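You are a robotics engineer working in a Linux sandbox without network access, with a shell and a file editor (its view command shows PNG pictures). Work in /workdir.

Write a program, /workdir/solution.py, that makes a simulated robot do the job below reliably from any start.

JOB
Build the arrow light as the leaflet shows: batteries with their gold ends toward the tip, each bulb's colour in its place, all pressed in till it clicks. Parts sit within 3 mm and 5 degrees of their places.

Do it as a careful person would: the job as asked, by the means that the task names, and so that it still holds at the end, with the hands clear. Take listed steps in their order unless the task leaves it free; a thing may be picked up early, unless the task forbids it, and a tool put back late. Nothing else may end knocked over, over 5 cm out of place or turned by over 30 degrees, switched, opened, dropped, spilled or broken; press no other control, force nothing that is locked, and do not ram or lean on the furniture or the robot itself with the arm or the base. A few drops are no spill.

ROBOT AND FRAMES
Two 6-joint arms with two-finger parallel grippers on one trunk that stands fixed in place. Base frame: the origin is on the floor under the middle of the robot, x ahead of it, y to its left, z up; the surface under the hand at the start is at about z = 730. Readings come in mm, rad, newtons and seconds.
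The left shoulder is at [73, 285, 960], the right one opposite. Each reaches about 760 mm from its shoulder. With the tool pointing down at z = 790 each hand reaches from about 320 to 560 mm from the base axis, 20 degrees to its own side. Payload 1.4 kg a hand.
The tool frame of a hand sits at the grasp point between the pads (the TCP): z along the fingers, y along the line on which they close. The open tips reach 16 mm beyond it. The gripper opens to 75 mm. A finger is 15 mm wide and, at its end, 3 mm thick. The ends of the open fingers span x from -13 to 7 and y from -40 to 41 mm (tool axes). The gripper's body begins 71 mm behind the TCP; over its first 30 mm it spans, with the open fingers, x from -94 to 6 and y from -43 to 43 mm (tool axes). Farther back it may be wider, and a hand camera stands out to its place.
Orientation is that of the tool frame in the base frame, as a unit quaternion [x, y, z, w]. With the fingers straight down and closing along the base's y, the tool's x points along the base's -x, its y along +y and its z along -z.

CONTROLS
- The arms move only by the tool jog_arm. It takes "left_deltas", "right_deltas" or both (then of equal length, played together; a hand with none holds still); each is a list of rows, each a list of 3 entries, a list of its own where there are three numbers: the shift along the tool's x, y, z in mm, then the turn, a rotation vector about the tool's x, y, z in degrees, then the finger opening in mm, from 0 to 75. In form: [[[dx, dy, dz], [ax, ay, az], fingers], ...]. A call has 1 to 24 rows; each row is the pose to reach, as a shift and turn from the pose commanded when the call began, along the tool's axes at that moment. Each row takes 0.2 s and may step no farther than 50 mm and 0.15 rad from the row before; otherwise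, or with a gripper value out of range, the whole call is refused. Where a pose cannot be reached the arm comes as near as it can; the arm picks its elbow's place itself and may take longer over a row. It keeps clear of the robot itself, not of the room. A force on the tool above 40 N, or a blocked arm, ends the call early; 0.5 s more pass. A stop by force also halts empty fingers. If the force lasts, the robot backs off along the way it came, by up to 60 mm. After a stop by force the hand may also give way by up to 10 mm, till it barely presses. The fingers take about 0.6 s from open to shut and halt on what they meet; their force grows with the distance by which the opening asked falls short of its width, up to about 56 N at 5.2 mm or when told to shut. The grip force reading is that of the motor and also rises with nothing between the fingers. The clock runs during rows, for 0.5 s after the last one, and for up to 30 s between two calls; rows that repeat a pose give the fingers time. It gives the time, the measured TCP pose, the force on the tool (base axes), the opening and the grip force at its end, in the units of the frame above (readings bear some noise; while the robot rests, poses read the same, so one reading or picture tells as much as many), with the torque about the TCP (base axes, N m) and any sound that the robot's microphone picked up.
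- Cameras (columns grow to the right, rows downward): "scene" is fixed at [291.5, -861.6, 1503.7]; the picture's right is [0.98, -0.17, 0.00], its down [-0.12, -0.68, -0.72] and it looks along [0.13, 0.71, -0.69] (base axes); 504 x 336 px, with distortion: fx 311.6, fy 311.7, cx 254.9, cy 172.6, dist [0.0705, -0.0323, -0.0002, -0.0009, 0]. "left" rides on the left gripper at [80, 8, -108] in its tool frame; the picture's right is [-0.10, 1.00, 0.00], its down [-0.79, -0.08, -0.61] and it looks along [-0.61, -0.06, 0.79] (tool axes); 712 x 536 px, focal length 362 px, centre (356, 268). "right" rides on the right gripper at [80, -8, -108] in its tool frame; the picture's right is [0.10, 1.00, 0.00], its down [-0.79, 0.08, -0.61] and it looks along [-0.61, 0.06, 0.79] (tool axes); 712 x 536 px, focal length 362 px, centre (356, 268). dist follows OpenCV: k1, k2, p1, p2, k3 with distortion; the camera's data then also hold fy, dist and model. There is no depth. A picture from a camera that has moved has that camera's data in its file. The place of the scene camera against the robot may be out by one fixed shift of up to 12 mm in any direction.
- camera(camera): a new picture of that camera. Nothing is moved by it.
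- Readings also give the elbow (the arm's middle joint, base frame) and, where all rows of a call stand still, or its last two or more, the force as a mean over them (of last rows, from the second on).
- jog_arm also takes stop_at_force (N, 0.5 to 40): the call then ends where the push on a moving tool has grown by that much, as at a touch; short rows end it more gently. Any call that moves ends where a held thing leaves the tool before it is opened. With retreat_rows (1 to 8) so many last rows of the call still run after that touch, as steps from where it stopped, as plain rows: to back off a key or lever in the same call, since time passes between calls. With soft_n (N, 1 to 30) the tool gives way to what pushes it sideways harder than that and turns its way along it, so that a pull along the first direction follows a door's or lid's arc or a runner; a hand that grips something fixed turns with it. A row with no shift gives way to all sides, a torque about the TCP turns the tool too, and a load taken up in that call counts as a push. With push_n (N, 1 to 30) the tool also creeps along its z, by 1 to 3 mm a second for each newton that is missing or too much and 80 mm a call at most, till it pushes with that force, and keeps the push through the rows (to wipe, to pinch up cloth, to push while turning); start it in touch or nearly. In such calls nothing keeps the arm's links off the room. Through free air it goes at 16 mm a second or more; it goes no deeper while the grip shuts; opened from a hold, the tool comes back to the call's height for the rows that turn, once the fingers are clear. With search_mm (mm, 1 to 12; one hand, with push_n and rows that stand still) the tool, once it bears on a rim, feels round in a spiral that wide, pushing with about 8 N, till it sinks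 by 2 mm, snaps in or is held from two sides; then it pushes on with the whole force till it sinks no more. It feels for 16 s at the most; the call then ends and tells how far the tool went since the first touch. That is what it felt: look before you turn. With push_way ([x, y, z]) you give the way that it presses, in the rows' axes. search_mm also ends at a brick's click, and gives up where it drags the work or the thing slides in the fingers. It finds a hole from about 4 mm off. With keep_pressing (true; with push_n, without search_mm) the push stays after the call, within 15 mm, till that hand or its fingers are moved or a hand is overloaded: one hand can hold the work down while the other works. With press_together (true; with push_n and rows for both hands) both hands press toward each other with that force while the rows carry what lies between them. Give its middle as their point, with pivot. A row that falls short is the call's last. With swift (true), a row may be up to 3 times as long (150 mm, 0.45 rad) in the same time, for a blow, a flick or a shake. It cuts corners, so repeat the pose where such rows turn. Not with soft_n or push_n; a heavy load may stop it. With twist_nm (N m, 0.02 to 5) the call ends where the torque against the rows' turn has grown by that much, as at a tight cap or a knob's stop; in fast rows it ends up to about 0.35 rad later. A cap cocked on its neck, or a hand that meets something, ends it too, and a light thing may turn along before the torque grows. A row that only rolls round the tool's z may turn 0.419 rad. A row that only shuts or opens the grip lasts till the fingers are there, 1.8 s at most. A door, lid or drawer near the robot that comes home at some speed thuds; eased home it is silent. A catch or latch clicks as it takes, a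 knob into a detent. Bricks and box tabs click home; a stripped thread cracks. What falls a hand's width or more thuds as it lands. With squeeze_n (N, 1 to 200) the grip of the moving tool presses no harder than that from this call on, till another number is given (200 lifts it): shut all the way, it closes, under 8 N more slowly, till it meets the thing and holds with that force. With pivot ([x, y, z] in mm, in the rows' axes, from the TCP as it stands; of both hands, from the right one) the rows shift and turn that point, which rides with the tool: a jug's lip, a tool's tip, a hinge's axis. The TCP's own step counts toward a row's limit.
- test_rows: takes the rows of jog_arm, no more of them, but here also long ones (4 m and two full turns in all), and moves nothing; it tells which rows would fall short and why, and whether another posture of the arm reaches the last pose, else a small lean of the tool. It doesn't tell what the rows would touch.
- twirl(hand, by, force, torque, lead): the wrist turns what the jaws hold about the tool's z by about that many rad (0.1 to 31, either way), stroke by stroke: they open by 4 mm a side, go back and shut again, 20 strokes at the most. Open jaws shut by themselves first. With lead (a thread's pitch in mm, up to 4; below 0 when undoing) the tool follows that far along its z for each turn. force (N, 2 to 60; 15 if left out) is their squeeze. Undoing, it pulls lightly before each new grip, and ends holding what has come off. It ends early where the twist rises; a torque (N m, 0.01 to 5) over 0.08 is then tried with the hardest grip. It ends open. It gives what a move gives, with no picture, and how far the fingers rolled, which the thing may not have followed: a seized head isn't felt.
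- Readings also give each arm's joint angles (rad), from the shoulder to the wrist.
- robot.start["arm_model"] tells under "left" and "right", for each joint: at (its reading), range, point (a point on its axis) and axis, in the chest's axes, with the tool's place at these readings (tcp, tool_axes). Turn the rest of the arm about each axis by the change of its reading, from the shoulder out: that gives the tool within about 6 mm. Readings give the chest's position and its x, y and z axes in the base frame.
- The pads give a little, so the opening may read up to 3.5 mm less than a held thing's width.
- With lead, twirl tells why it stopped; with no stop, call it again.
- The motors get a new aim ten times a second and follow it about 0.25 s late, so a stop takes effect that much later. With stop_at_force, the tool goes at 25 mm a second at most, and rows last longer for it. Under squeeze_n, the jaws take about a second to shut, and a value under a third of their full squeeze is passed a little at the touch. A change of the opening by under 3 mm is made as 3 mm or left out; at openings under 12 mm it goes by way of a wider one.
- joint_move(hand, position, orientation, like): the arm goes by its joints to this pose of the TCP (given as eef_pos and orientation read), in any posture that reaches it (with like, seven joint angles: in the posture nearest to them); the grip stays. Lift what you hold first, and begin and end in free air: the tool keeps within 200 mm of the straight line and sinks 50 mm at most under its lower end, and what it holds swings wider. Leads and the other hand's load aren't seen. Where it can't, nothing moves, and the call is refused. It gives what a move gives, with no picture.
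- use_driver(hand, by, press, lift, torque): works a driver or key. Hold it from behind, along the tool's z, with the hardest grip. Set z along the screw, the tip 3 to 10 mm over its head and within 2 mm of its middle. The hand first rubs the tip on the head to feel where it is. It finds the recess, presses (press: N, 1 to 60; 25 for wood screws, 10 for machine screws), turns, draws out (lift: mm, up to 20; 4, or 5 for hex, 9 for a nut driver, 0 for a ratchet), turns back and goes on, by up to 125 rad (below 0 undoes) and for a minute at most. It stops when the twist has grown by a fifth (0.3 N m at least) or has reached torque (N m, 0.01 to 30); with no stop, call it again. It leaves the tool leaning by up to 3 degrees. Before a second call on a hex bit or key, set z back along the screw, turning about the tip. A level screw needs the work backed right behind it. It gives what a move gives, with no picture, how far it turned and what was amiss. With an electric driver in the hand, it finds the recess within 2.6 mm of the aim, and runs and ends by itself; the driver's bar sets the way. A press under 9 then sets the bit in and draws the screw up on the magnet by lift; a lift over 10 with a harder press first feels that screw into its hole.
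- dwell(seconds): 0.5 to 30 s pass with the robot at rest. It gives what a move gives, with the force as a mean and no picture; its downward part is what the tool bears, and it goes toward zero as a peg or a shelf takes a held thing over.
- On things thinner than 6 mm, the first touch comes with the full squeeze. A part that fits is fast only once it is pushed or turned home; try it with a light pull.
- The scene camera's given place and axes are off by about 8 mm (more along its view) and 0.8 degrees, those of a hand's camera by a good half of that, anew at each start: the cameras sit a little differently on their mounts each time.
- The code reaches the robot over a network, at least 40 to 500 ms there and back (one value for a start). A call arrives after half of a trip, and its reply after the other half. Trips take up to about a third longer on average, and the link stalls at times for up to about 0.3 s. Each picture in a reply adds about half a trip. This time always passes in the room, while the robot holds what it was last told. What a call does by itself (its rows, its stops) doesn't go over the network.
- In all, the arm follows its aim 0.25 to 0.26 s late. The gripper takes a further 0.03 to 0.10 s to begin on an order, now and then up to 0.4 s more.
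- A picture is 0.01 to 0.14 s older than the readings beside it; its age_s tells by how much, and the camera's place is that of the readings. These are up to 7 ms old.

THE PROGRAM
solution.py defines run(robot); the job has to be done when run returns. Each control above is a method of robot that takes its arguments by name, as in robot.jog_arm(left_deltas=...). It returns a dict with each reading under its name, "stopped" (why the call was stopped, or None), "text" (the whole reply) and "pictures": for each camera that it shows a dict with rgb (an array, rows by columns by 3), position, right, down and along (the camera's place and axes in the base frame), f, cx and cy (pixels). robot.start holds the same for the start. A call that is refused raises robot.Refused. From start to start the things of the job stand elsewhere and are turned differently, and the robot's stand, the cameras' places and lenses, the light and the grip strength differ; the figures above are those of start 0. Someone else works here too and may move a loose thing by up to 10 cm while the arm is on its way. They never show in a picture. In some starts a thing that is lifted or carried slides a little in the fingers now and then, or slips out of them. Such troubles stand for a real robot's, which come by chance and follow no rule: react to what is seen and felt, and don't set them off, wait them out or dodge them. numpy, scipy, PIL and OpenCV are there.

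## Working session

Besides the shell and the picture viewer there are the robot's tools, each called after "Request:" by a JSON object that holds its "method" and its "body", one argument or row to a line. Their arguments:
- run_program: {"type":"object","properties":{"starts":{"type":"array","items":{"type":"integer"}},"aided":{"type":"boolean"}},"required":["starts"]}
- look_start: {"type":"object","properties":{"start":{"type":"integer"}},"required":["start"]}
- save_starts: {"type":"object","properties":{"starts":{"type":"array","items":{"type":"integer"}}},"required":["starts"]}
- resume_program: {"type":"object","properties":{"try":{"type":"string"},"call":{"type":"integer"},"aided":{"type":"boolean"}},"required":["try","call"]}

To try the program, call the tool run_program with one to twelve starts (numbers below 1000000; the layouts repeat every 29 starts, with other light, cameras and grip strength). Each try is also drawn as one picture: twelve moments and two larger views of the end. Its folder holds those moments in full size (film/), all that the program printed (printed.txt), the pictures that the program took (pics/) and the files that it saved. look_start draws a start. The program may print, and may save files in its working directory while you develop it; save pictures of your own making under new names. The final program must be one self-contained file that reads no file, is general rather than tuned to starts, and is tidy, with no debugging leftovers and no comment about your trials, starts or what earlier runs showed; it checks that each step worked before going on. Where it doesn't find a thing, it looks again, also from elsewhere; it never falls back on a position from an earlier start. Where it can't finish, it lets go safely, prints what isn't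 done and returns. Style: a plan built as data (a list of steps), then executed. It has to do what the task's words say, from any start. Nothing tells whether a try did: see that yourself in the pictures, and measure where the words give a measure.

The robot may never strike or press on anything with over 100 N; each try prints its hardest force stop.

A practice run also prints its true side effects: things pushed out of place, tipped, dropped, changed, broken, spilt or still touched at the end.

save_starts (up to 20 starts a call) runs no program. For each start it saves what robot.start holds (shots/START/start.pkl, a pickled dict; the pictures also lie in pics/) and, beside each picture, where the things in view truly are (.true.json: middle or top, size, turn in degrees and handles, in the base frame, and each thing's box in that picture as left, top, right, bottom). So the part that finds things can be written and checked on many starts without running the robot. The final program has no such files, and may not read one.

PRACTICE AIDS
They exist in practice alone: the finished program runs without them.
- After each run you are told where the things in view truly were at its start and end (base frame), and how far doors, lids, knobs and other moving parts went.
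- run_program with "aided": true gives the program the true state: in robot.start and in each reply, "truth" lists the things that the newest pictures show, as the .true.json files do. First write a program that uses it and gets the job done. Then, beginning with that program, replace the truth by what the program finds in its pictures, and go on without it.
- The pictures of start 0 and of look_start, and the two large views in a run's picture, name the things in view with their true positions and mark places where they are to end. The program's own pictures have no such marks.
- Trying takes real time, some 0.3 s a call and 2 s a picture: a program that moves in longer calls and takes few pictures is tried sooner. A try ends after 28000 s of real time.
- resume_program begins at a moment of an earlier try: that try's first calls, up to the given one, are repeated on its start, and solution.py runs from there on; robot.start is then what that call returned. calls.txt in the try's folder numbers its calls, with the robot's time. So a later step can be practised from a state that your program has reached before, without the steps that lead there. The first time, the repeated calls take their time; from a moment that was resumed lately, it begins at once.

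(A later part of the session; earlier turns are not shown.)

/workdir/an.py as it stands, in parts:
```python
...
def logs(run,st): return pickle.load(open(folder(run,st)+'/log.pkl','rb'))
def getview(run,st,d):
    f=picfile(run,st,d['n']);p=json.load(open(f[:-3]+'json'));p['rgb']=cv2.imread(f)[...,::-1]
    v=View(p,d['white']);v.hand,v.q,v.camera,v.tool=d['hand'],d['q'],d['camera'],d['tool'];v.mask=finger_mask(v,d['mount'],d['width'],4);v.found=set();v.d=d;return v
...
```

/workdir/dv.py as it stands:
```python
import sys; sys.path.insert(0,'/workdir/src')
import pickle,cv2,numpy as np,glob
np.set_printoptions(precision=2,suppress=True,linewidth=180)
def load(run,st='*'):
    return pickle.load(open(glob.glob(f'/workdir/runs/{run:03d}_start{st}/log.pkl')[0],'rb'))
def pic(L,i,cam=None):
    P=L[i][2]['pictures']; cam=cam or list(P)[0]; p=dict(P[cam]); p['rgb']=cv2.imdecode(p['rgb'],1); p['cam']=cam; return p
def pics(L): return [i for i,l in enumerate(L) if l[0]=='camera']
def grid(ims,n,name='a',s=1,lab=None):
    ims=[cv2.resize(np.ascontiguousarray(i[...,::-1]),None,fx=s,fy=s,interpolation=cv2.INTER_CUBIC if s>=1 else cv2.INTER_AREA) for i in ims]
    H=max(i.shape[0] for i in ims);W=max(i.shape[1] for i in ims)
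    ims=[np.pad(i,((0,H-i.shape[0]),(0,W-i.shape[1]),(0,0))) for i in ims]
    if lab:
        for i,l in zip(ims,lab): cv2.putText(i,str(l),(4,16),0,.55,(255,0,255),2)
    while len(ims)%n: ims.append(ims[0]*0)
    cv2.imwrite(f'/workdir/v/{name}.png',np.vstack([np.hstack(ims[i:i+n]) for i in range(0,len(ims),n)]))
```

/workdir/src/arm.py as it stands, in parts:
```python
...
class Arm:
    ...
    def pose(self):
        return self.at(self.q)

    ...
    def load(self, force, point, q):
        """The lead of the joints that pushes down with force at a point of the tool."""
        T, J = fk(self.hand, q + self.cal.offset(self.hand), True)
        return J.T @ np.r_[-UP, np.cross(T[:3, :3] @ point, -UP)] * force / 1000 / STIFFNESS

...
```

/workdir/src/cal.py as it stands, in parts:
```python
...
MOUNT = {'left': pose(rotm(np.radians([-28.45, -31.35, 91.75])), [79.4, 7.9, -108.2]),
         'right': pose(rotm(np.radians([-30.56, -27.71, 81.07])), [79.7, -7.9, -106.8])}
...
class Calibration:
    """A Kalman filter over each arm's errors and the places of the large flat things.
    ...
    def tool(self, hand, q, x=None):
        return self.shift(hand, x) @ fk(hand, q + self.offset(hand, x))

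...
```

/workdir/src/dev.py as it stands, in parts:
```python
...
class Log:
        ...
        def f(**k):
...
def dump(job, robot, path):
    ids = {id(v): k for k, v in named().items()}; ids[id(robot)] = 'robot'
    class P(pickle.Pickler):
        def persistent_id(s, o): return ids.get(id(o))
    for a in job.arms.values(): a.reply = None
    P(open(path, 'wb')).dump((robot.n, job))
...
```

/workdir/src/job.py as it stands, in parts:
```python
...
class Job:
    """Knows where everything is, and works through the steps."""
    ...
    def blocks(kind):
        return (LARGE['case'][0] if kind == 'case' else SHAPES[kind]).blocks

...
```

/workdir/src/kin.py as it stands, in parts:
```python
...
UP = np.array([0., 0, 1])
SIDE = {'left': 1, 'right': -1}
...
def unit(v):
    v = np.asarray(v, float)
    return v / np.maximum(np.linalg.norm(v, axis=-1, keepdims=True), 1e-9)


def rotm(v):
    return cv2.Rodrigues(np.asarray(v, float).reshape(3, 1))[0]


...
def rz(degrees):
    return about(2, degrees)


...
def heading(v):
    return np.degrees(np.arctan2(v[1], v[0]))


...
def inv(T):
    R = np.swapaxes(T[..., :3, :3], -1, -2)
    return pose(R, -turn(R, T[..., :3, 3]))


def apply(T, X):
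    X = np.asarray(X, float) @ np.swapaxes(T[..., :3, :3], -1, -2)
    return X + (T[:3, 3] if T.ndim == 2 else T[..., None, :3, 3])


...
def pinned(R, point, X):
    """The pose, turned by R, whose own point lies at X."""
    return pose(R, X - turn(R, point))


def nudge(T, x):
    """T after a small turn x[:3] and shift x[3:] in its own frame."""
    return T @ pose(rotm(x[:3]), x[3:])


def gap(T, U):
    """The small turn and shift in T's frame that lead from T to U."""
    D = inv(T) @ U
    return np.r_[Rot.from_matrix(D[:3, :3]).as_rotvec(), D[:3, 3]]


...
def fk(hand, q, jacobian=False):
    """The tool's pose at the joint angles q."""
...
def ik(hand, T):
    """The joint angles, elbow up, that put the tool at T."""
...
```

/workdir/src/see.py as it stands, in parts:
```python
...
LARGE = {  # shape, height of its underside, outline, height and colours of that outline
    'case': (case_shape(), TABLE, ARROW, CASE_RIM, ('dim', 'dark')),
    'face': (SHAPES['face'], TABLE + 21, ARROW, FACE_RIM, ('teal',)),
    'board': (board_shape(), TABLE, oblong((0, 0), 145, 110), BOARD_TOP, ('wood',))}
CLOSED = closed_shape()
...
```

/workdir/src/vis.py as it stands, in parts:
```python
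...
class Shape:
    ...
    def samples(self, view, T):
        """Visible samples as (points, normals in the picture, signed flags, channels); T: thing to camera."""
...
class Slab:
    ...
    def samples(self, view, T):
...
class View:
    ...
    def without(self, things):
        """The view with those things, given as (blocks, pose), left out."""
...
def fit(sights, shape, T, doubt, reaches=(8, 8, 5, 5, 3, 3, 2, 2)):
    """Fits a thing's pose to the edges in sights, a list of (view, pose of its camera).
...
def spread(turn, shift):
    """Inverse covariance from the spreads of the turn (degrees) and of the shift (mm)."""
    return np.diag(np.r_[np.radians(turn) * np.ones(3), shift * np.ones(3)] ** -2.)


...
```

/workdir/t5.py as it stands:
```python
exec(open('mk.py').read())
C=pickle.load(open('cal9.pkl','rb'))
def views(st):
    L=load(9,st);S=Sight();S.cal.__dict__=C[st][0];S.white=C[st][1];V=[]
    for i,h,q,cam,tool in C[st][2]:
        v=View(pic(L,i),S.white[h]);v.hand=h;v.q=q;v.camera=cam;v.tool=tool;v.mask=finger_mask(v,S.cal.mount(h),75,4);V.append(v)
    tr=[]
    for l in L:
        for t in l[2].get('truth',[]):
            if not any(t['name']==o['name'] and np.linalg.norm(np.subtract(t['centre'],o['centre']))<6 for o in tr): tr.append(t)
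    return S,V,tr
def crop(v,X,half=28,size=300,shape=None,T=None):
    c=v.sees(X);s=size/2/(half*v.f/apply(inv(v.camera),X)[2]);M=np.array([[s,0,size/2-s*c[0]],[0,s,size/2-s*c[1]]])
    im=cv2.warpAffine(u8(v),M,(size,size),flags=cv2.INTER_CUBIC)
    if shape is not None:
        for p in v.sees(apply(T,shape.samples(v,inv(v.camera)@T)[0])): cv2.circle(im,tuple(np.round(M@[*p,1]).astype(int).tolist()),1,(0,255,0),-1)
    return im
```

View /workdir/v/a.png

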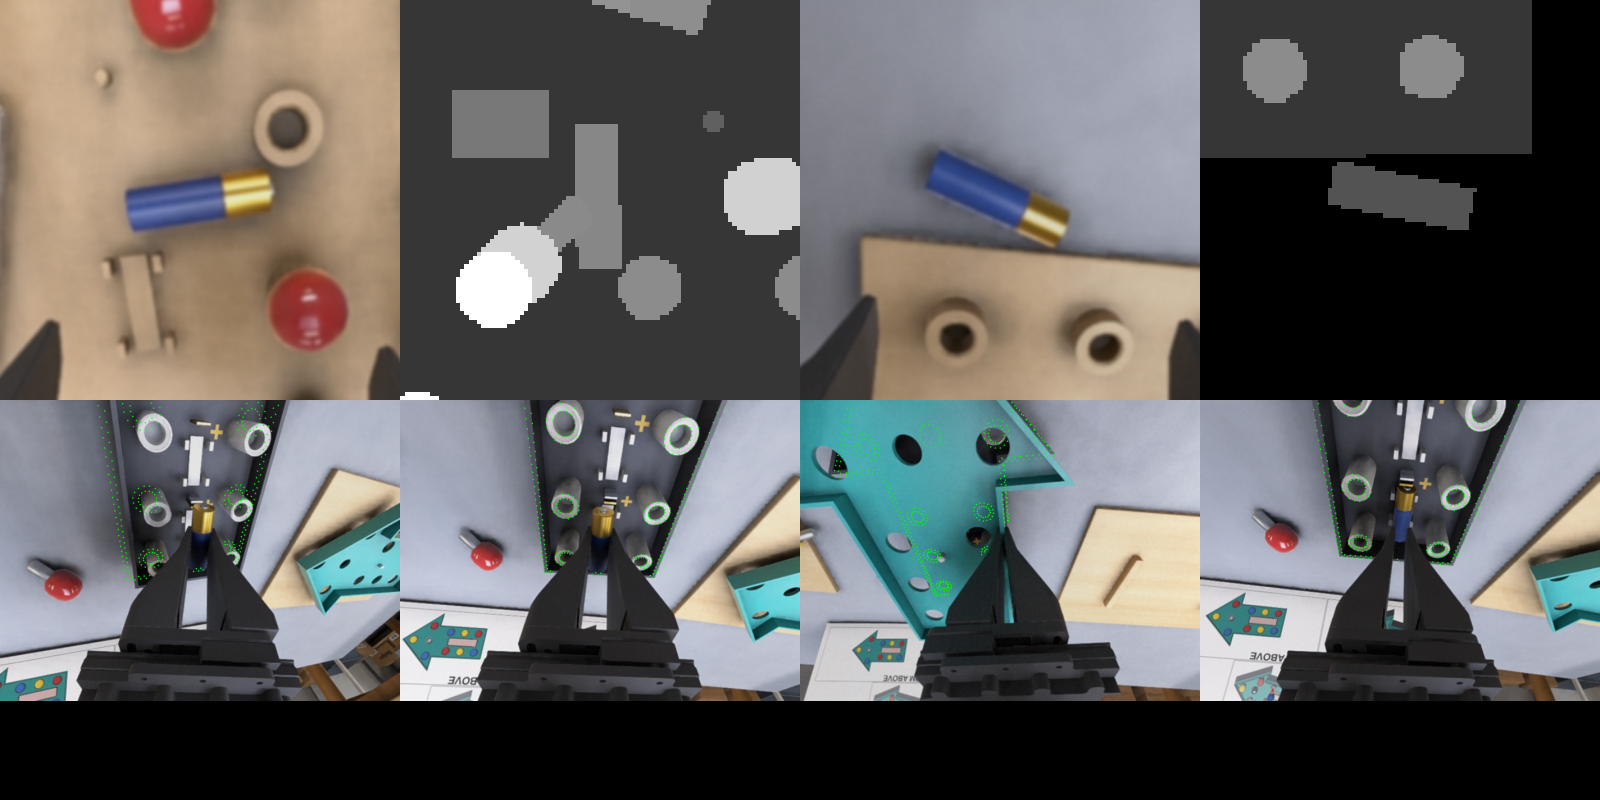

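```bash
cd /workdir && cat > t14.py <<'E'
exec(open('an.py').read())
np.set_printoptions(precision=2)
run,st=27,0
for d in logs(run,st)[1]:
    if d['n']>200: break
    t=[t for t in d['truth'] if 'light case' in t['name']]
    if not t: continue
    T=pose(rz(-167.6),[418,-65,730]);v=getview(run,st,d)
    if d['held']: v=v.without([(Job.blocks(d['held'][0]),v.tool@d['held'][1])])
    F=[fit([(v,v.camera)],LARGE['case'][0],pose(p=(x,y,0))@T,spread(3,10),(14,10,8,6,5,4,3,2,2)) for x in (-12,-6,0,6,12) for y in (-12,-6,0,6,12)]
    S,share,hits,H=max(F,key=lambda f:f[2])
    if hits<60: continue
    cam=T@inv(S)@v.camera;tool=cam@inv(d['mount']);raw=fk(d['hand'],d['q'])
    print(d['n'],d['hand'][0],f'{share:.2f}',hits,'q',d['q'],'true-read',(tool-raw)[:3,3].round(1),np.degrees(Rot.from_matrix(tool[:3,:3]@raw[:3,:3].T).as_rotvec()).round(1),'dq',np.degrees(ik(d['hand'],tool)-d['q']).round(1),'true-est',(tool-v.tool)[:3,3].round(1),d['held'] and d['held'][0])
E
OMP_NUM_THREADS=1 python3 t14.py
```

```text
43 r 0.95 585 q [ 0.87  0.66  1.2   1.24  1.79 -0.66] true-read [ 16.3 -18.1  -1.5] [-6.9  4.   4.5] dq [-2.2  5.9 -8.1  8.4  1.7 -6.8] true-est [-1.3 -0.2 -0.2] None
54 r 0.88 126 q [-0.26  0.36  2.15  0.39  1.46 -0.59] true-read [ 1.9 10.7 -7.1] [0.9 6.  4.6] dq [ 2.2  5.2 -6.2  7.3  0.1 -2.5] true-est [-0.5  1.2 -2.5] None
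59 r 0.83 116 q [-0.25  0.38  2.13  0.4   1.45 -0.59] true-read [ 0.4 10.  -8.8] [0.5 6.  4.6] dq [ 2.2  5.2 -5.7  6.7  0.4 -2.5] true-est [-1.   1.1 -2.8] battery
62 r 0.98 267 q [0.41 1.19 0.71 1.11 1.25 0.28] true-read [ -6.2 -17.5  -6.3] [-3.9  3.7  4.5] dq [ -0.6  11.4 -21.4  16.7   1.7  -5.5] true-est [-10.1  -8.4  -1.3] battery
65 r 0.97 428 q [0.35 0.69 1.17 1.23 1.3  0.91] true-read [-0.9 -7.7 -6. ] [-3.1  4.3  4.9] dq [ -0.1   7.4 -11.1  10.2   1.4  -5.2] true-est [-1.7 -0.1 -0.4] battery
68 r 0.99 283 q [0.44 1.17 0.67 1.14 1.35 0.32] true-read [ -7.6 -19.5  -8.2] [-4.1  4.3  4.4] dq [ -0.7  11.  -20.   15.8   1.5  -5.5] true-est [-11.3  -9.4  -2.8] battery
71 r 0.97 422 q [0.35 0.7  1.16 1.23 1.3  0.9 ] true-read [-0.9 -8.1 -6.3] [-3.2  4.4  5. ] dq [ -0.1   7.5 -11.3  10.4   1.6  -5.2] true-est [-1.8 -0.1 -0.3] battery
74 r 0.98 272 q [0.44 1.18 0.69 1.12 1.35 0.32] true-read [ -7.  -19.5  -8.8] [-4.3  4.5  4.5] dq [ -0.8  13.8 -25.6  18.8   1.5  -5.5] true-est [-10.6  -9.2  -3.3] battery
77 r 0.98 435 q [0.35 0.71 1.16 1.24 1.3  0.9 ] true-read [-1. -8. -6.] [-3.2  4.4  5. ] dq [ -0.1   7.6 -11.4  10.5   1.6  -5.2] true-est [-1.8 -0.  -0.3] battery
80 r 0.99 281 q [0.44 1.18 0.68 1.14 1.35 0.32] true-read [ -7.3 -19.6  -8.6] [-4.2  4.3  4.4] dq [ -0.7  11.9 -21.9  16.8   1.6  -5.4] true-est [-10.8  -9.4  -2.8] battery
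83 r 0.97 433 q [0.35 0.71 1.16 1.24 1.3  0.9 ] true-read [-1.  -8.2 -6. ] [-3.1  4.5  5. ] dq [ -0.1   7.6 -11.5  10.5   1.6  -5.2] true-est [-1.7 -0.1 -0.3] battery
105 r 0.98 277 q [0.5  1.11 0.82 1.03 1.54 0.37] true-read [ -0.9 -21.   -6.5] [-5.1  4.7  4.5] dq [ -1.1  10.5 -19.1  15.4   1.6  -5.8] true-est [-4.7 -8.4  0.1] battery
107 r 0.98 252 q [0.47 1.1  0.8  1.   1.44 0.38] true-read [ -3.7 -16.3 -10.3] [-5.1  4.4  4.9] dq [ -0.5  11.4 -20.6  16.1   1.5  -5.8] true-est [-5.8 -6.3 -0. ] battery
116 r 0.94 264 q [0.53 1.07 0.9  0.92 1.6  0.4 ] true-read [  0.1 -20.   -8.7] [-5.5  4.9  4.6] dq [ -1.1   9.3 -16.4  13.9   1.2  -6. ] true-est [-3.8 -7.1 -0. ] None
127 r 0.95 273 q [0.53 1.05 0.94 0.9  1.6  0.4 ] true-read [  0.3 -18.7  -8.5] [-5.5  4.9  4.7] dq [ -1.    8.9 -15.7  13.5   1.2  -6. ] true-est [-3.4 -6.1 -0. ] None
141 r 0.96 367 q [0.42 1.11 0.73 1.2  1.55 1.56] true-read [ -9.9 -13.7  -9.5] [-4.4  5.3  5. ] dq [ -0.4  12.4 -23.   17.2   1.7  -5.4] true-est [-7.2 -6.2  0.2] None
175 r 0.99 297 q [0.56 0.9  1.17 0.91 1.58 0.41] true-read [  3.9 -18.9  -3.4] [-5.1  4.6  4.5] dq [ -1.2   6.7 -11.5  11.3   1.4  -5.9] true-est [-4.5 -5.7 -0. ] battery
184 r 0.98 299 q [0.55 0.97 1.05 1.01 1.55 0.41] true-read [  1.9 -17.1  -2.3] [-5.1  4.5  4.9] dq [ -0.8   7.6 -13.3  12.3   1.8  -5.8] true-est [-4.7 -4.6  0. ] None
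193 r 0.99 300 q [0.53 1.02 0.88 1.13 1.54 0.59] true-read [ -0.7 -17.4  -3.8] [-5.   4.6  5. ] dq [ -0.7   9.3 -16.6  13.9   1.8  -5.8] true-est [-4.7 -4.5 -0.1] None
```

```bash
cd /workdir && cat > t15.py <<'E'
exec(open('an.py').read())
from multiprocessing import Pool
def job(a):
    run,st,d=a;out=[];v=None
    for name,key in (('case','light case'),('board','bulb board')):
        t=[t for t in d['truth'] if key in t['name']]
        if not t or name not in d['things'] or (name=='case' and abs(t[0]['centre'][2]-754)>1): continue
        T=pose(rz(t[0]['yaw']),[*t[0]['centre'][:2],730]);v=v or getview(run,st,d);w=v
        if d['held']: w=v.without([(Job.blocks(d['held'][0]),v.tool@d['held'][1])])
        shape=CLOSED if name=='case' and d['closed'] else LARGE[name][0]
        if len(shape.samples(w,inv(w.camera)@T)[0])<100: continue
        F=[fit([(w,v.camera)],shape,pose(p=(x,y,0))@T,spread(3,10),(14,10,8,6,5,4,3,2,2)) for x,y in ((0,0),(7,0),(-7,0),(0,7),(0,-7),(8,8))]
        S,share,hits,H=max(F,key=lambda f:f[2])
        if hits>100 and share>.75: out.append(dict(n=d['n'],hand=d['hand'],q=d['q'],name=name,T=T,seen=inv(v.camera)@S,H=H,held=d['held'] and d['held'][0],est=inv(v.camera)@d['things'][name]))
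    return out
if __name__=='__main__':
  run=int(sys.argv[1])
  for st in map(int,sys.argv[2:]):
    V=[];
    for d in logs(run,st)[1]:
        if not any(e['hand']==d['hand'] and np.abs(e['q']-d['q']).max()<.06 for e in V): V.append(d)
    D=sum(Pool(2).map(job,[(run,st,d) for d in V]),[]);print(st,len(V),len(D));pickle.dump(D,open(f'v/m{run}_{st}.pkl','wb'))
E
time OMP_NUM_THREADS=1 python3 t15.py 27 0 2 7; cat ba2.py | head -60
```

```text
0 91 54
2 104 52
7 56 14
exec(open('mk.py').read())
L=load(6)
ARROW=np.array([[-142.5,-55],[27.5,-55],[27.5,-100],[142.5,0],[27.5,100],[27.5,55],[-142.5,55]])
SOCK=[(u,s*33) for u in(-114.5,-64.5,-14.5) for s in(1,-1)]+[(49.5,52),(49.5,-52),(105.5,0)]
class S2(Shape):
    def line(s,a,b,side,ch,step=5):
        L=np.linalg.norm(np.array(b,float)-a); Shape.line(s,a,b,side,ch,L/(20 if L>30 else 2))
def face(g):
    S=S2();A=inset(ARROW,g['in']);S.wall(A,g['th'],g['z0'],18);S.prism(A[[0,1,5,6]],g['z0'],g['zf']);S.prism(A[2:5],g['z0'],g['zf'])
    S.outline(A,18,1,TEAL);S.outline(inset(A,g['th']),18,0,GREY);S.outline(A,g['z0'],1,TEAL);S.outline(inset(A,g['th']),g['zf'],1,GREY)
    for c in SOCK: S.circle(c,g['r'],g['zf'],-1,TEAL)
    S.circle((52.5,0),g['rk'],g['zf'],-1,TEAL)
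    for u in (g['p1'],g['p2']): S.circle((u,0),g['rp'],g['zp'],-1,TEAL)
    return S
g={'in':0,'th':3,'z0':0,'zf':3,'r':11,'rk':9,'p1':-99,'p2':-29,'rp':2.5,'zp':10}
O=pose(rz(-101),[469,283,751]);I=[24,27,30,33,36,39,45];V=[View(pic(L,i)) for i in I];Ts=[]
for v in V:
    rough_mask(v);C=v.read@pose(rotm(np.radians([0,1,-.9])),[0,0,3])
    T,sh,n,H=fit([(v,C)],face(g),O,spread(3,10),(14,14,10,8,8,5,5,3,3));Ts.append(inv(C)@T);print(sh,n)
g,Ts=shapefit(face,g,V,Ts,(5,5,4,4,3,3,3,2,2,2,2))
im1=draw(V[3],face(g),Ts[3])[:640]
HOLD=lambda g:[(g['h0']+i*g['dh'],g['v1']) for i in range(5)]+[(g['h1']+i*g['dh'],g['v2']) for i in range(4)]
def board(g):
    S=S2();A=np.array([[-145,-g['w']],[145,-g['w']],[145,g['w']],[-145,g['w']]]);S.prism(A,0,9)
    S.outline(A,9,1,YELLOW)
    for c in HOLD(g): S.circle(c,g['ri'],g['z'],-1,GREY);S.circle(c,g['ro'],g['z'],0,GREY);S.post(c,g['ro'],9,g['z'])
    return S
g=dict(w=110,h0=-110,dh=55,v1=-80,h1=-82,v2=-28,ri=6.5,ro=11,z=23)
O=pose(rz(-90),[510,-345,730]);I=[49,52,55,58,61,82];V=[View(pic(L,i)) for i in I];Ts=[]
for v in V:
    rough_mask(v);C=v.read
    T,sh,n,H=fit([(v,C)],board(g),O,spread(3,10),(20,20,14,14,10,8,8,5,5,3,3));Ts.append(inv(C)@T);print(sh,n)
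g,Ts=shapefit(board,g,V[:4],Ts[:4],(5,5,4,4,3,3,3,2,2,2,2))
grid([im1,draw(V[0],board(g),Ts[0])[:640]],1)
real	0m19.493s
user	0m33.369s
sys	0m0.538s
```

```bash
cd /workdir && cat > t16.py <<'E'
exec(open('an.py').read())
from scipy.optimize import least_squares
np.set_printoptions(precision=1)
def chain(hand,q):
    s=SIDE[hand]
    points=np.array([[x,300.*s,z] for x,z in [(60,919),(80,960),(80,1224),(20,1469),(20,1543),(20,1543)]]);axes=np.array([[0,0,-s],[0,1,0],[0,1,0],[0,1,0],[-s,0,0],[0,1,0.]])
    R,p=np.eye(3),np.zeros(3)
    for point,axis,angle in zip(points,axes,q):
        a,b=R@point+p,R@axis;R=R@rotm(axis*angle);p=a-R@point;point[:],axis[:]=a,b
    return points,axes
def torque(hand,q):
    P,A=chain(hand,q);T=fk(hand,q);M=[(1,1.2,(P[1]+P[2])/2),(2,1.2,(P[2]+P[3])/2),(3,.4,(P[3]+P[4])/2),(4,.4,P[4]),(5,.9,apply(T,[-35,0,-100]))]
    return np.array([sum(np.cross(c-P[i],-UP*9.81*m)@A[i]/1000 for k,m,c in M if k>=i) for i in range(6)])
def run(D,hand,opt,show=False):
    D=[d for d in D if d['hand']==hand and d['held'] not in('face','case')];cal=Calibration();lever=cal.lever[hand]
    if len(D)<8: return
    for d in D: d['tau']=torque(hand,d['q'])
    tm=np.mean([d['tau'] for d in D],0)
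    keys=sorted({(d['name'],tuple(d['T'][:2,3]),round(heading(d['T'][:2,0]))) for d in D})
    sig=np.r_[np.radians([.7,.7,.7,3,1.5,2.5])*opt.get('wide',1),np.radians([.35]*3),3.5,3.5,6,np.array([2.5,2,2])*opt.get('sh',1),np.radians(np.array([1,1,1,3,3,3])*opt.get('g',1e-6)),np.ones(2)*opt.get('L',1e-6),np.radians([1,1])*opt.get('tilt',1e-6),np.tile([np.radians(.3),.3,.3],len(keys))]
    def res(z,raw=False):
        x=z*sig;r=[];E=[]
        for d in D:
            q=d['q']+x[:6]+x[15:21]*(d['tau']-tm);T,J=fk(hand,q,True);P,A=chain(hand,q)
            T[:3,3]+=x[21]*unit(P[2]-P[1])+x[22]*unit(P[3]-P[2])
            B=pinned(rotm([x[23],x[24],0]),[400,300*SIDE[hand],800],np.array([400,300*SIDE[hand],800]))
            tool=pose(p=x[12:15]-lever@x[:6])@B@T;C=tool@nudge(MOUNT[hand],x[6:12]);k=25+3*keys.index((d['name'],tuple(d['T'][:2,3]),round(heading(d['T'][:2,0]))))
            O=nudge(d['T'],[0,0,x[k],x[k+1],x[k+2],0]);e=gap(inv(C)@O,d['seen'])
            if 'W' not in d:
                Js=np.array([gap(inv(C)@O,inv(pose(p=x[12:15]-lever@x[:6])@fk(hand,q+1e-5*np.eye(6)[i])@inv(fk(hand,q))@pose(p=lever@x[:6]-x[12:15])@C)@O)/1e-5 for i in range(6)]).T
                d['W']=np.linalg.cholesky(np.linalg.inv(np.linalg.inv(d['H']+spread(30,200))*4+np.linalg.inv(spread(.03,.1))+Js@np.diag(Calibration.SLACK**2)@Js.T)).T
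            r.append(d['W']@e);E.append((O@inv(d['seen'])@inv(C)@tool-tool)[:3,3])
        return np.array(E) if raw else np.r_[np.concatenate(r),z]
    o=least_squares(res,np.zeros(len(sig)),loss='soft_l1',f_scale=2,max_nfev=12);x=o.x*sig;E=res(o.x,True)
    print(hand[0],len(D),opt,f'cost {o.cost:.0f}','med',np.median(np.abs(E),0),'off',np.degrees(x[:6]),'sh',x[12:15],'g',np.degrees(x[15:21]) if 'g' in opt else '','L',x[21:23] if 'L' in opt else '',np.degrees(x[23:25]) if 'tilt' in opt else '')
if __name__=='__main__':
  for f in sys.argv[1:]:
    D=pickle.load(open(f'v/m{f}.pkl','rb'));print(f)
    for hand in SIDE:
        for opt in ({},{'wide':5},{'wide':5,'sh':5},{'g':1},{'L':5},{'tilt':1},{'wide':5,'sh':5,'g':1,'L':5,'tilt':1}): run(D,hand,opt)
E
(OMP_NUM_THREADS=1 python3 t16.py 27_0 > v/o1 &  OMP_NUM_THREADS=1 python3 t16.py 27_2 > v/o2; wait); cat v/o1 v/o2
```

```text
27_0
l 13 {} cost 19 med [1.4 1.  1.4] off [ 0.2  0.3 -0.6  3.5  1.8  3.3] sh [ 0.8 -0.1 -0.6] g  L  
l 13 {'wide': 5} cost 16 med [1.4 1.1 1.3] off [ 0.2  0.5 -1.6  4.4  1.8  3.4] sh [ 2.3  0.3 -0.2] g  L  
l 13 {'wide': 5, 'sh': 5} cost 15 med [1.6 0.9 1.3] off [ 0.5  0.6 -2.4  5.1  1.8  3.5] sh [ 5.8  0.7 -0.5] g  L  
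l 13 {'g': 1} cost 18 med [1.  1.3 1.2] off [ 0.2  0.2 -0.4  3.4  1.9  3.3] sh [ 0.9 -0.  -0.1] g [-0.   0.   0.3  0.5  1.1 -0.2] L  
l 13 {'L': 5} cost 18 med [1.3 1.1 1.4] off [ 0.1  0.4 -0.5  3.3  1.8  3.2] sh [ 1.3 -0.5 -0.4] g  L [-1.2 -0.5] 
l 13 {'tilt': 1} cost 16 med [1.6 1.1 0.9] off [ 0.2  0.2 -0.3  3.4  1.3  3.3] sh [1.7 0.  0.2] g  L  [ 0.5 -0.4]
l 13 {'wide': 5, 'sh': 5, 'g': 1, 'L': 5, 'tilt': 1} cost 10 med [1.2 1.  0.7] off [ 0.5  1.1 -2.4  4.6  1.3  3.5] sh [10.3 -0.5  2.4] g [ 0.  -0.   0.2  0.5  1.9 -0.1] L [-0.1 -3.2] [ 0.4 -0.6]
r 41 {} cost 167 med [2.4 1.9 1.1] off [ 0.1  0.1 -0.6  7.2  1.  -4.6] sh [-2.3 -1.2 -2.3] g  L  
r 41 {'wide': 5} cost 162 med [2.4 2.1 1. ] off [ 0.1  0.1 -0.8  7.4  1.  -4.7] sh [-1.9 -1.3 -2.3] g  L  
r 41 {'wide': 5, 'sh': 5} cost 161 med [2.4 1.9 1.1] off [ 0.1  0.1 -0.8  7.4  1.  -4.8] sh [-2.  -1.4 -3.5] g  L  
r 41 {'g': 1} cost 153 med [1.3 2.2 1.1] off [ 0.2  0.3 -0.   6.5  1.  -4.7] sh [-3.7 -1.  -1. ] g [ 0.  -0.1  0.5  1.1 -1.5  1.8] L  
r 41 {'L': 5} cost 115 med [1.4 1.7 1.4] off [ 0.2  0.5 -0.4  6.4  1.  -4.8] sh [ 4.3 -0.4 -0.4] g  L [-5.6 -4.6] 
r 41 {'tilt': 1} cost 127 med [2.1 1.7 0.9] off [ 0.3  1.2 -0.6  7.5  0.6 -4.5] sh [-1.8 -0.9 -1. ] g  L  [-0.3 -1.5]
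r 41 {'wide': 5, 'sh': 5, 'g': 1, 'L': 5, 'tilt': 1} cost 73 med [1.1 1.4 1. ] off [ 0.3  1.8 -1.2  7.1  0.6 -4.7] sh [ 5.6 -0.3  2.4] g [ 0.   0.  -0.4  1.2  0.7  0.4] L [-5.5 -4.2] [-0.3 -1.4]
27_2
l 8 {} cost 13 med [1.  1.3 1.9] off [ 0.1  0.3 -0.2 -1.9  1.   1. ] sh [-1.5  0.8 -0.7] g  L  
l 8 {'wide': 5} cost 12 med [1.  1.2 1.9] off [ 0.4  0.9 -0.4 -2.2  1.1  1.2] sh [-0.6  1.  -0.5] g  L  
l 8 {'wide': 5, 'sh': 5} cost 12 med [0.7 1.3 2. ] off [ 0.   0.8 -0.6 -1.9  1.1  0.9] sh [-1.8  1.9 -1.7] g  L  
l 8 {'g': 1} cost 13 med [1.  1.3 1.7] off [ 0.2  0.3 -0.1 -1.9  1.   1.1] sh [-1.6  0.7 -0.7] g [ 0.   0.1  0.3 -0.2 -0.3 -0.1] L  
l 8 {'L': 5} cost 12 med [0.8 1.3 1.8] off [-0.   0.3 -0.2 -1.9  1.   0.8] sh [-0.6  0.  -0.4] g  L [-0.9 -3. ] 
l 8 {'tilt': 1} cost 10 med [1.2 1.2 1. ] off [ 0.1  0.4 -0.1 -1.5  0.2  1. ] sh [-0.4 -0.1 -0. ] g  L  [ 0.5 -0.9]
l 8 {'wide': 5, 'sh': 5, 'g': 1, 'L': 5, 'tilt': 1} cost 9 med [0.9 1.1 0.9] off [ 0.3  1.4 -0.6 -1.7  0.3  1.3] sh [ 1.5 -1.3  1.1] g [ 0.   0.1  0.1 -0.2  0.3 -0.1] L [-1.7 -0.8] [ 0.2 -1.1]
r 43 {} cost 52 med [0.7 0.9 1.4] off [ 0.6 -0.4  0.9 -2.3  2.3  0.2] sh [-1.5 -0.1  0.2] g  L  
r 43 {'wide': 5} cost 49 med [0.7 0.9 1.4] off [ 0.6 -0.5  1.1 -2.4  2.3  0.2] sh [-1.6  0.   0. ] g  L  
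r 43 {'wide': 5, 'sh': 5} cost 49 med [0.8 0.9 1.4] off [ 0.6 -0.5  1.1 -2.4  2.3  0.2] sh [-1.7  0.1 -0. ] g  L  
r 43 {'g': 1} cost 48 med [0.5 0.7 1.2] off [ 0.6 -0.3  1.2 -2.7  2.3  0.2] sh [-2.   0.1  0.2] g [ 0.  -0.   0.2  0.6 -0.7 -0.1] L  
r 43 {'L': 5} cost 46 med [0.4 0.6 1.2] off [ 0.6 -0.   0.7 -2.4  2.3  0.2] sh [ 1.3  0.7 -0.1] g  L [-1.5 -2.2] 
r 43 {'tilt': 1} cost 31 med [0.8 0.7 0.5] off [ 0.6  0.3  0.7 -2.2  2.   0.2] sh [-0.9  0.3  0.6] g  L  [-0.  -0.9]
r 43 {'wide': 5, 'sh': 5, 'g': 1, 'L': 5, 'tilt': 1} cost 24 med [0.6 0.7 0.4] off [ 0.6  0.7  0.6 -2.3  1.9  0.2] sh [1.  0.9 1.2] g [-0.   0.  -0.1  0.9  0.9  0. ] L [-0.7 -1.4] [-0.  -0.9]
```

```bash
cd /workdir && cat > t17.py <<'E'
exec(open('t5.py').read())
from multiprocessing import Pool
def job(st):
    S,V,tr=views(st);out=[]
    for k,v in enumerate(V):
        for name,key in (('case','light case'),('board','bulb board'),('face','teal')):
            t=[t for t in tr if key in t['name']]
            if len(t)!=1: continue
            T=pose(rz(t[0]['yaw']),[*t[0]['centre'][:2],LARGE[name][1]]);shape=LARGE[name][0]
            if len(shape.samples(v,inv(v.camera)@T)[0])<100: continue
            F=[fit([(v,v.camera)],shape,pose(p=(x,y,0))@T,spread(3,10),(14,10,8,6,5,4,3,2,2)) for x,y in ((0,0),(7,0),(-7,0),(0,7),(0,-7))]
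            P,share,hits,H=max(F,key=lambda f:f[2])
            if hits>100 and share>.75: out.append(dict(n=k,hand=v.hand,q=v.q,name=name,T=T,seen=inv(v.camera)@P,H=H,held=None))
    pickle.dump(out,open(f'v/m9_{st}.pkl','wb'))
Pool(2).map(job,(0,2,7,10,12,17,23,26),1)
E
OMP_NUM_THREADS=1 python3 t17.py; python3 - <<'E'
s=open('/workdir/t16.py').read()
s=s.replace("np.tile([np.radians(.3),.3,.3],len(keys))]","np.ones(6)*.015*opt.get('k',1e-6),np.tile([np.radians(.3),.3,.3],len(keys))]").replace("k=25+3*","k=31+3*").replace("x[15:21]*(d['tau']-tm);","x[15:21]*(d['tau']-tm)+x[25:31]*(d['q']-qm);").replace("    keys=","    qm=np.mean([d['q'] for d in D],0)\n    keys=")
s=s[:s.index("    print(hand[0],len(D)")]+"""    return f"{'+'.join(opt)}:{o.cost:.0f}"+(f"{np.degrees(x[15:21])}" if list(opt)==['g'] else f"{x[21:23]}" if list(opt)==['L'] else f"{np.degrees(x[23:25])}" if list(opt)==['tilt'] else f"{100*x[25:31]}" if list(opt)==['k'] else f" n{len(D)} {np.degrees(x[3:6])}" if not opt else '')
def job(f):
    D=pickle.load(open(f'v/m{f}.pkl','rb'))
    return f+' '+' '.join(str(run(D,'right',opt)) for opt in ({},{'L':5},{'tilt':1},{'k':1},{'g':1},{'L':5,'tilt':1},{'k':1,'tilt':1}))
if __name__=='__main__':
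    from multiprocessing import Pool
    for o in Pool(2).imap(job,sys.argv[1:]): print(o,flush=True)
"""
open('/workdir/t16.py','w').write(s)
E
time OMP_NUM_THREADS=1 python3 t16.py 27_0 27_2 9_0 9_2 9_7 9_10 9_12 9_17 9_23 9_26
```

```text
27_0 :167 n41 [ 7.2  1.  -4.6] L:115[-5.6 -4.6] tilt:127[-0.3 -1.5] k:136[-1.3 -1.5 -1.9 -2.3  0.9 -0. ] g:153[-0.  -0.1  0.5  1.1 -1.5  1.8] L+tilt:85 k+tilt:101
27_2 :52 n43 [-2.3  2.3  0.2] L:46[-1.5 -2.2] tilt:31[-0.  -0.9] k:44[-0.4 -0.9 -1.  -1.3  0.7 -0.1] g:48[ 0.  -0.   0.2  0.6 -0.7 -0.1] L+tilt:29 k+tilt:26
9_0 :42 n24 [ 6.1  0.6 -5. ] L:34[-3.3 -3.2] tilt:27[-0.4 -1.4] k:37[-0.4 -0.9 -1.9 -0.6  0.2  0. ] g:40[-0.  -0.   0.5  0.1 -0.7  0.4] L+tilt:22 k+tilt:23
9_2 :11 n16 [-1.7  2.2  0.1] L:10[ 1.  -1.9] tilt:9[ 0.1 -0.7] k:10[-0.2  0.3 -0.2 -0.3 -0.  -0.2] g:11[-0.   0.   0.1 -0.2 -0.   0.4] L+tilt:9 k+tilt:8
9_7 :25 n18 [ 2.4 -1.9 -1.9] L:24[-1.1 -1.3] tilt:16[-0.3 -1. ] k:23[-0.6 -0.1 -0.  -0.5 -0.5 -0.2] g:24[-0.   0.   0.2  0.2  0.6  0.7] L+tilt:15 k+tilt:14
9_10 :17 n12 [ 4.5 -0.4 -1.2] L:14[-3.  -1.2] tilt:16[-0.3 -0.4] k:15[-0.3 -0.9 -1.1 -0.5 -0.2 -0.1] g:16[ 0.  -0.  -0.2  1.1  0.1  0.5] L+tilt:13 k+tilt:14
9_12 :16 n18 [-1.9 -1.3  1.2] L:16[0.  0.2] tilt:11[-0.4 -0.5] k:15[-0.   0.1  0.4 -0.3 -0.6 -0.2] g:15[ 0.   0.  -0.2  0.6  0.8 -0. ] L+tilt:11 k+tilt:11
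9_17 :10 n16 [-2.3  1.  -0.3] L:9[ 1.4 -1.2] tilt:8[-0.1 -0.6] k:9[ 0.1  0.3  0.  -0.6 -0.6 -0.2] g:9[0.  0.  0.1 0.5 0.7 0.4] L+tilt:7 k+tilt:7
9_23 :17 n17 [ 4.1 -0.3 -1.1] L:14[-1.3 -2.3] tilt:14[-0.3 -0.4] k:15[-0.4 -0.7 -0.9 -0.5 -0.4 -0.2] g:16[ 0.  -0.   0.3 -0.   0.3  0.5] L+tilt:12 k+tilt:12
9_26 :15 n17 [ 1.5  1.2 -1.2] L:15[ 0.3 -2. ] tilt:11[-0.2 -0.9] k:15[-0.1 -0.1 -0.5 -0.6  0.2 -0.1] g:15[ 0.   0.   0.2  0.3 -0.2  0.2] L+tilt:10 k+tilt:10
real	1m43.359s
user	3m14.885s
sys	0m0.121s
```

```bash
cd /workdir && grep -v '^        ' runs/027_start0/trace.txt | grep -A36 '== 4 ' | cut -c1-220 | grep -v ' look '; grep -A75 '== 4 ' runs/027_start0/trace.txt | tail -38 | cut -c1-220 | grep -v ' look ' | head -14; echo; grep -B6 -A3 'FAILED' runs/027_start2/trace.txt | cut -c1-220 | grep -v ' look '; grep '====' runs/027_start2/trace.txt | awk '{printf "%s ", $2}'
```

```text
 312   751 ======== 4 knob cpu 36
 318   763 inspect knob [431.7 375.8 749.3] ax[0.01, -0.0, 1.0] flat=True s37 err[-0.3  4.8  0.3]
 321   768 close_on left knob [431.9 373.2 748.9] ax[0.01, 0.0, 1.0] flat=True s37 err[-0.1  2.2 -0.1] tool [431.4 371.3 757.9] lean0 roll0 yaw75 cost 0.8 hold (0, 0, 0) 21
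 325   779 close_on width 20.3 G [-0.2 -0.   9.1] z[-0.01, -0.0, -1.0] x[0.1, -0.99, -0.0]
 326   779 feel w20.3 [ 0.3  0.2 11.5] z[-0.03, -0.02, -1.0] x[0.12, -0.99, 0.02] err[-0.1  0.4  0.7]
 329   786 feel w20.3 [ 0.4  0.2 11.4] z[-0.02, -0.02, -1.0] x[0.14, -0.99, 0.02] err[5.6 0.8 0.5]
 329   786 lower [371.5 -75.8 790.4] lean1 roll-1 yaw33
 331   791 height_over 10.7 F[0.9 0.3 4.4]
 331   791 push (9,) {'search_mm': 5}
 332   798    # heard: snap
 332   798    # STOP stopped in row 3 (left hand): it sank and bears again, or is held from two sides; the commanded pose is now the measured one
 332   798 height_over 1.0 F[ 0.4 -0.1  1. ]
 333   800 height_over 0.9 F[-0.5  0.4 -0.2]
 333   800 lower True h0.9 off[-2.5 -2.7]
 338   808 shows True err[5.3 0.6 0. ]
 338   808 ======== 5 plaque cpu 37
 345   822 inspect plaque [ 590.8 -537.8  747.7] ax[0.9, 0.43, -0.02] flat=False s89 err[ 2.8 -4.8  1.7] dyaw-0.4
 348   828 close_on right plaque [ 592.9 -540.8  747.2] ax[0.9, 0.44, -0.01] flat=False s89 err[ 4.9 -7.8  1.2] dyaw0.2 tool [ 586.2 -544.1  756.8] lean28 roll0 yaw26 cost 2.3 hold (0, 0, 0) 28
 352   838 close_on width 27.0 G [-0.6 -0.  14.8] z[-0.48, 0.0, -0.88] x[-0.88, 0.0, 0.48]
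 353   838 feel w27.0 [ 0.9  0.1 16.8] z[-0.48, 0.02, -0.88] x[-0.88, -0.0, 0.48] err[ 6.  -6.9  3. ] dyaw0.2
 353   838 set_aside 
 357   848 feel w27.0 [ 0.4  0.2 17.6] z[-0.48, 0.02, -0.88] x[-0.88, -0.01, 0.48] err[-0.7  3.7 -1.3] dyaw0.3
 361   859 set_aside plaque [ 280. -250.  737.] ax[-0.17, 0.98, 0.0] flat=False s1000
 364   863 inspect plaque [ 281.3 -249.7  736.9] ax[-0.15, 0.99, -0.0] flat=True s92 err[ 2.3  2.3 -0.1] dyaw-0.6
 365   868    # right hand out of reach, approached as far as the arm can: row 13 (row 13: the arm would meet the robot's body; short by 3.0 mm and 0.157 rad)
 372   880 FAILED the plaque is not in the fingers ['attempt:2076', 'fetch:1944', 'pick_up:1899', 'new:2176', 'close_on:1688', 'check_grip:1700']
 372   880 recover held True width 13.3
 372   880 drop_it 
 380   895 inspect NONE at plaque [ 277.9 -252.3  735.4] ax[-0.15, 0.99, 0.0] flat=True s92

 269   572 shows True err[1.8 1.  0. ] dyaw-0.4
 269   572 ======== 6 red bulb at the tail cpu 28
 273   581 inspect red [ 644.1 -236.2  742.3] ax[-0.84, -0.47, 0.26] flat=True s33 err[ 3.7 -3.  -1.1]
 276   587 close_on right red [ 642.8 -232.7  743.1] ax[-0.84, -0.46, 0.27] flat=True s33 err[ 2.4  0.5 -0.4] tool [ 637.5 -234.   749.2] lean28 roll0 yaw14 cost 3.6 hold (0, 0, 0) 25.7
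 278   592 FAILED the fingers did not get down round the red ['attempt:2076', 'fetch:1944', 'pick_up:1899', 'new:2176', 'close_on:1685']
 278   592 recover held False width 38.1
 282   600 inspect red [ 496.8 -548.9  743.1] ax[0.11, -0.96, 0.26] flat=True s33 err[-0.2 -0.2 -0.3]
--
 451   919 feel w25.4 [ 3.  -0.  10.4] z[0.73, -0.27, -0.63] x[0.66, 0.01, 0.75] err[0.6 0.7 0.3]
 455   928 set_aside red [ 280.  -330.   742.9] ax[-0.17, -0.95, 0.26] flat=False s1000
 458   932 inspect red [ 274.5 -329.1  743. ] ax[-0.3, -0.92, 0.26] flat=True s27 err[ 1.3  1.1 -0.4]
 462   944 close_on right red [ 272.4 -329.6  742.1] ax[-0.21, -0.94, 0.26] flat=True s27 err[-1.7  0.9 -1.3] tool [ 273.  -331.9  748. ] lean-38 roll-8 yaw-102 cost 5.1 hold (0, 0, 0) 25.7
 464   948 FAILED the fingers did not get down round the red ['attempt:2076', 'fetch:1944', 'pick_up:1899', 'new:2176', 'close_on:1685']
 464   948 recover held False width 38.1
 468   955 inspect red [ 274.8 -329.5  742. ] ax[-0.12, -0.96, 0.26] flat=True s23 err[-0.2  1.2 -1.4]
--
 502  1012 shows True err[ 1.5  0.1 -0.5]
 502  1012 ======== 9 yellow bulb right of the plaque cpu 38
 505  1016 inspect yellow [ 641.5 -119.4  742.5] ax[0.91, -0.32, 0.26] flat=True s22 err[ 2.3 -4.5 -0.9]
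 508  1022 close_on right yellow [ 640.4 -114.9  744.9] ax[0.91, -0.32, 0.26] flat=True s22 err[1.2 0.  1.5] tool [ 634.1 -114.4  750.2] lean36 roll0 yaw-4 cost 4.3 hold (0, 0, 0) 25.7
 510  1027 FAILED the fingers did not get down round the yellow ['attempt:2076', 'fetch:1944', 'pick_up:1899', 'new:2176', 'close_on:1685']
 510  1027 recover held False width 38.1
 514  1035 inspect yellow [ 612.2 -323.9  752.9] ax[0.97, -0.04, 0.26] flat=True s30 err[ 0.5 -1.6  0.6]
--
 649  1279 shows True err[ 0.9 -0.1 -0.5]
 649  1279 ======== 11 yellow bulb at the tip cpu 43
 652  1284 inspect yellow [ 640.1 -116.2  742.4] ax[0.89, -0.38, 0.26] flat=True s26 err[ 1.1 -0.8 -1. ]
 656  1292 close_on right yellow [ 641.9 -116.8  744.2] ax[0.89, -0.38, 0.26] flat=True s26 err[ 2.9 -1.4  0.9] tool [ 635.6 -117.6  749.5] lean36 roll0 yaw7 cost 6.7 hold (0, 0, 0) 25.7
 658  1297 FAILED the fingers did not get down round the yellow ['attempt:2076', 'fetch:1944', 'pick_up:1899', 'new:2176', 'close_on:1685']
 658  1297 recover held False width 38.1
 663  1308 inspect yellow [ 642.2 -114.6  743.1] ax[0.89, -0.38, 0.26] flat=True s28 err[ 3.2  0.8 -0.2]
0 151 269 328 410 488 572 769 889 1012 1127 1279 1404 1462 1576 
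```

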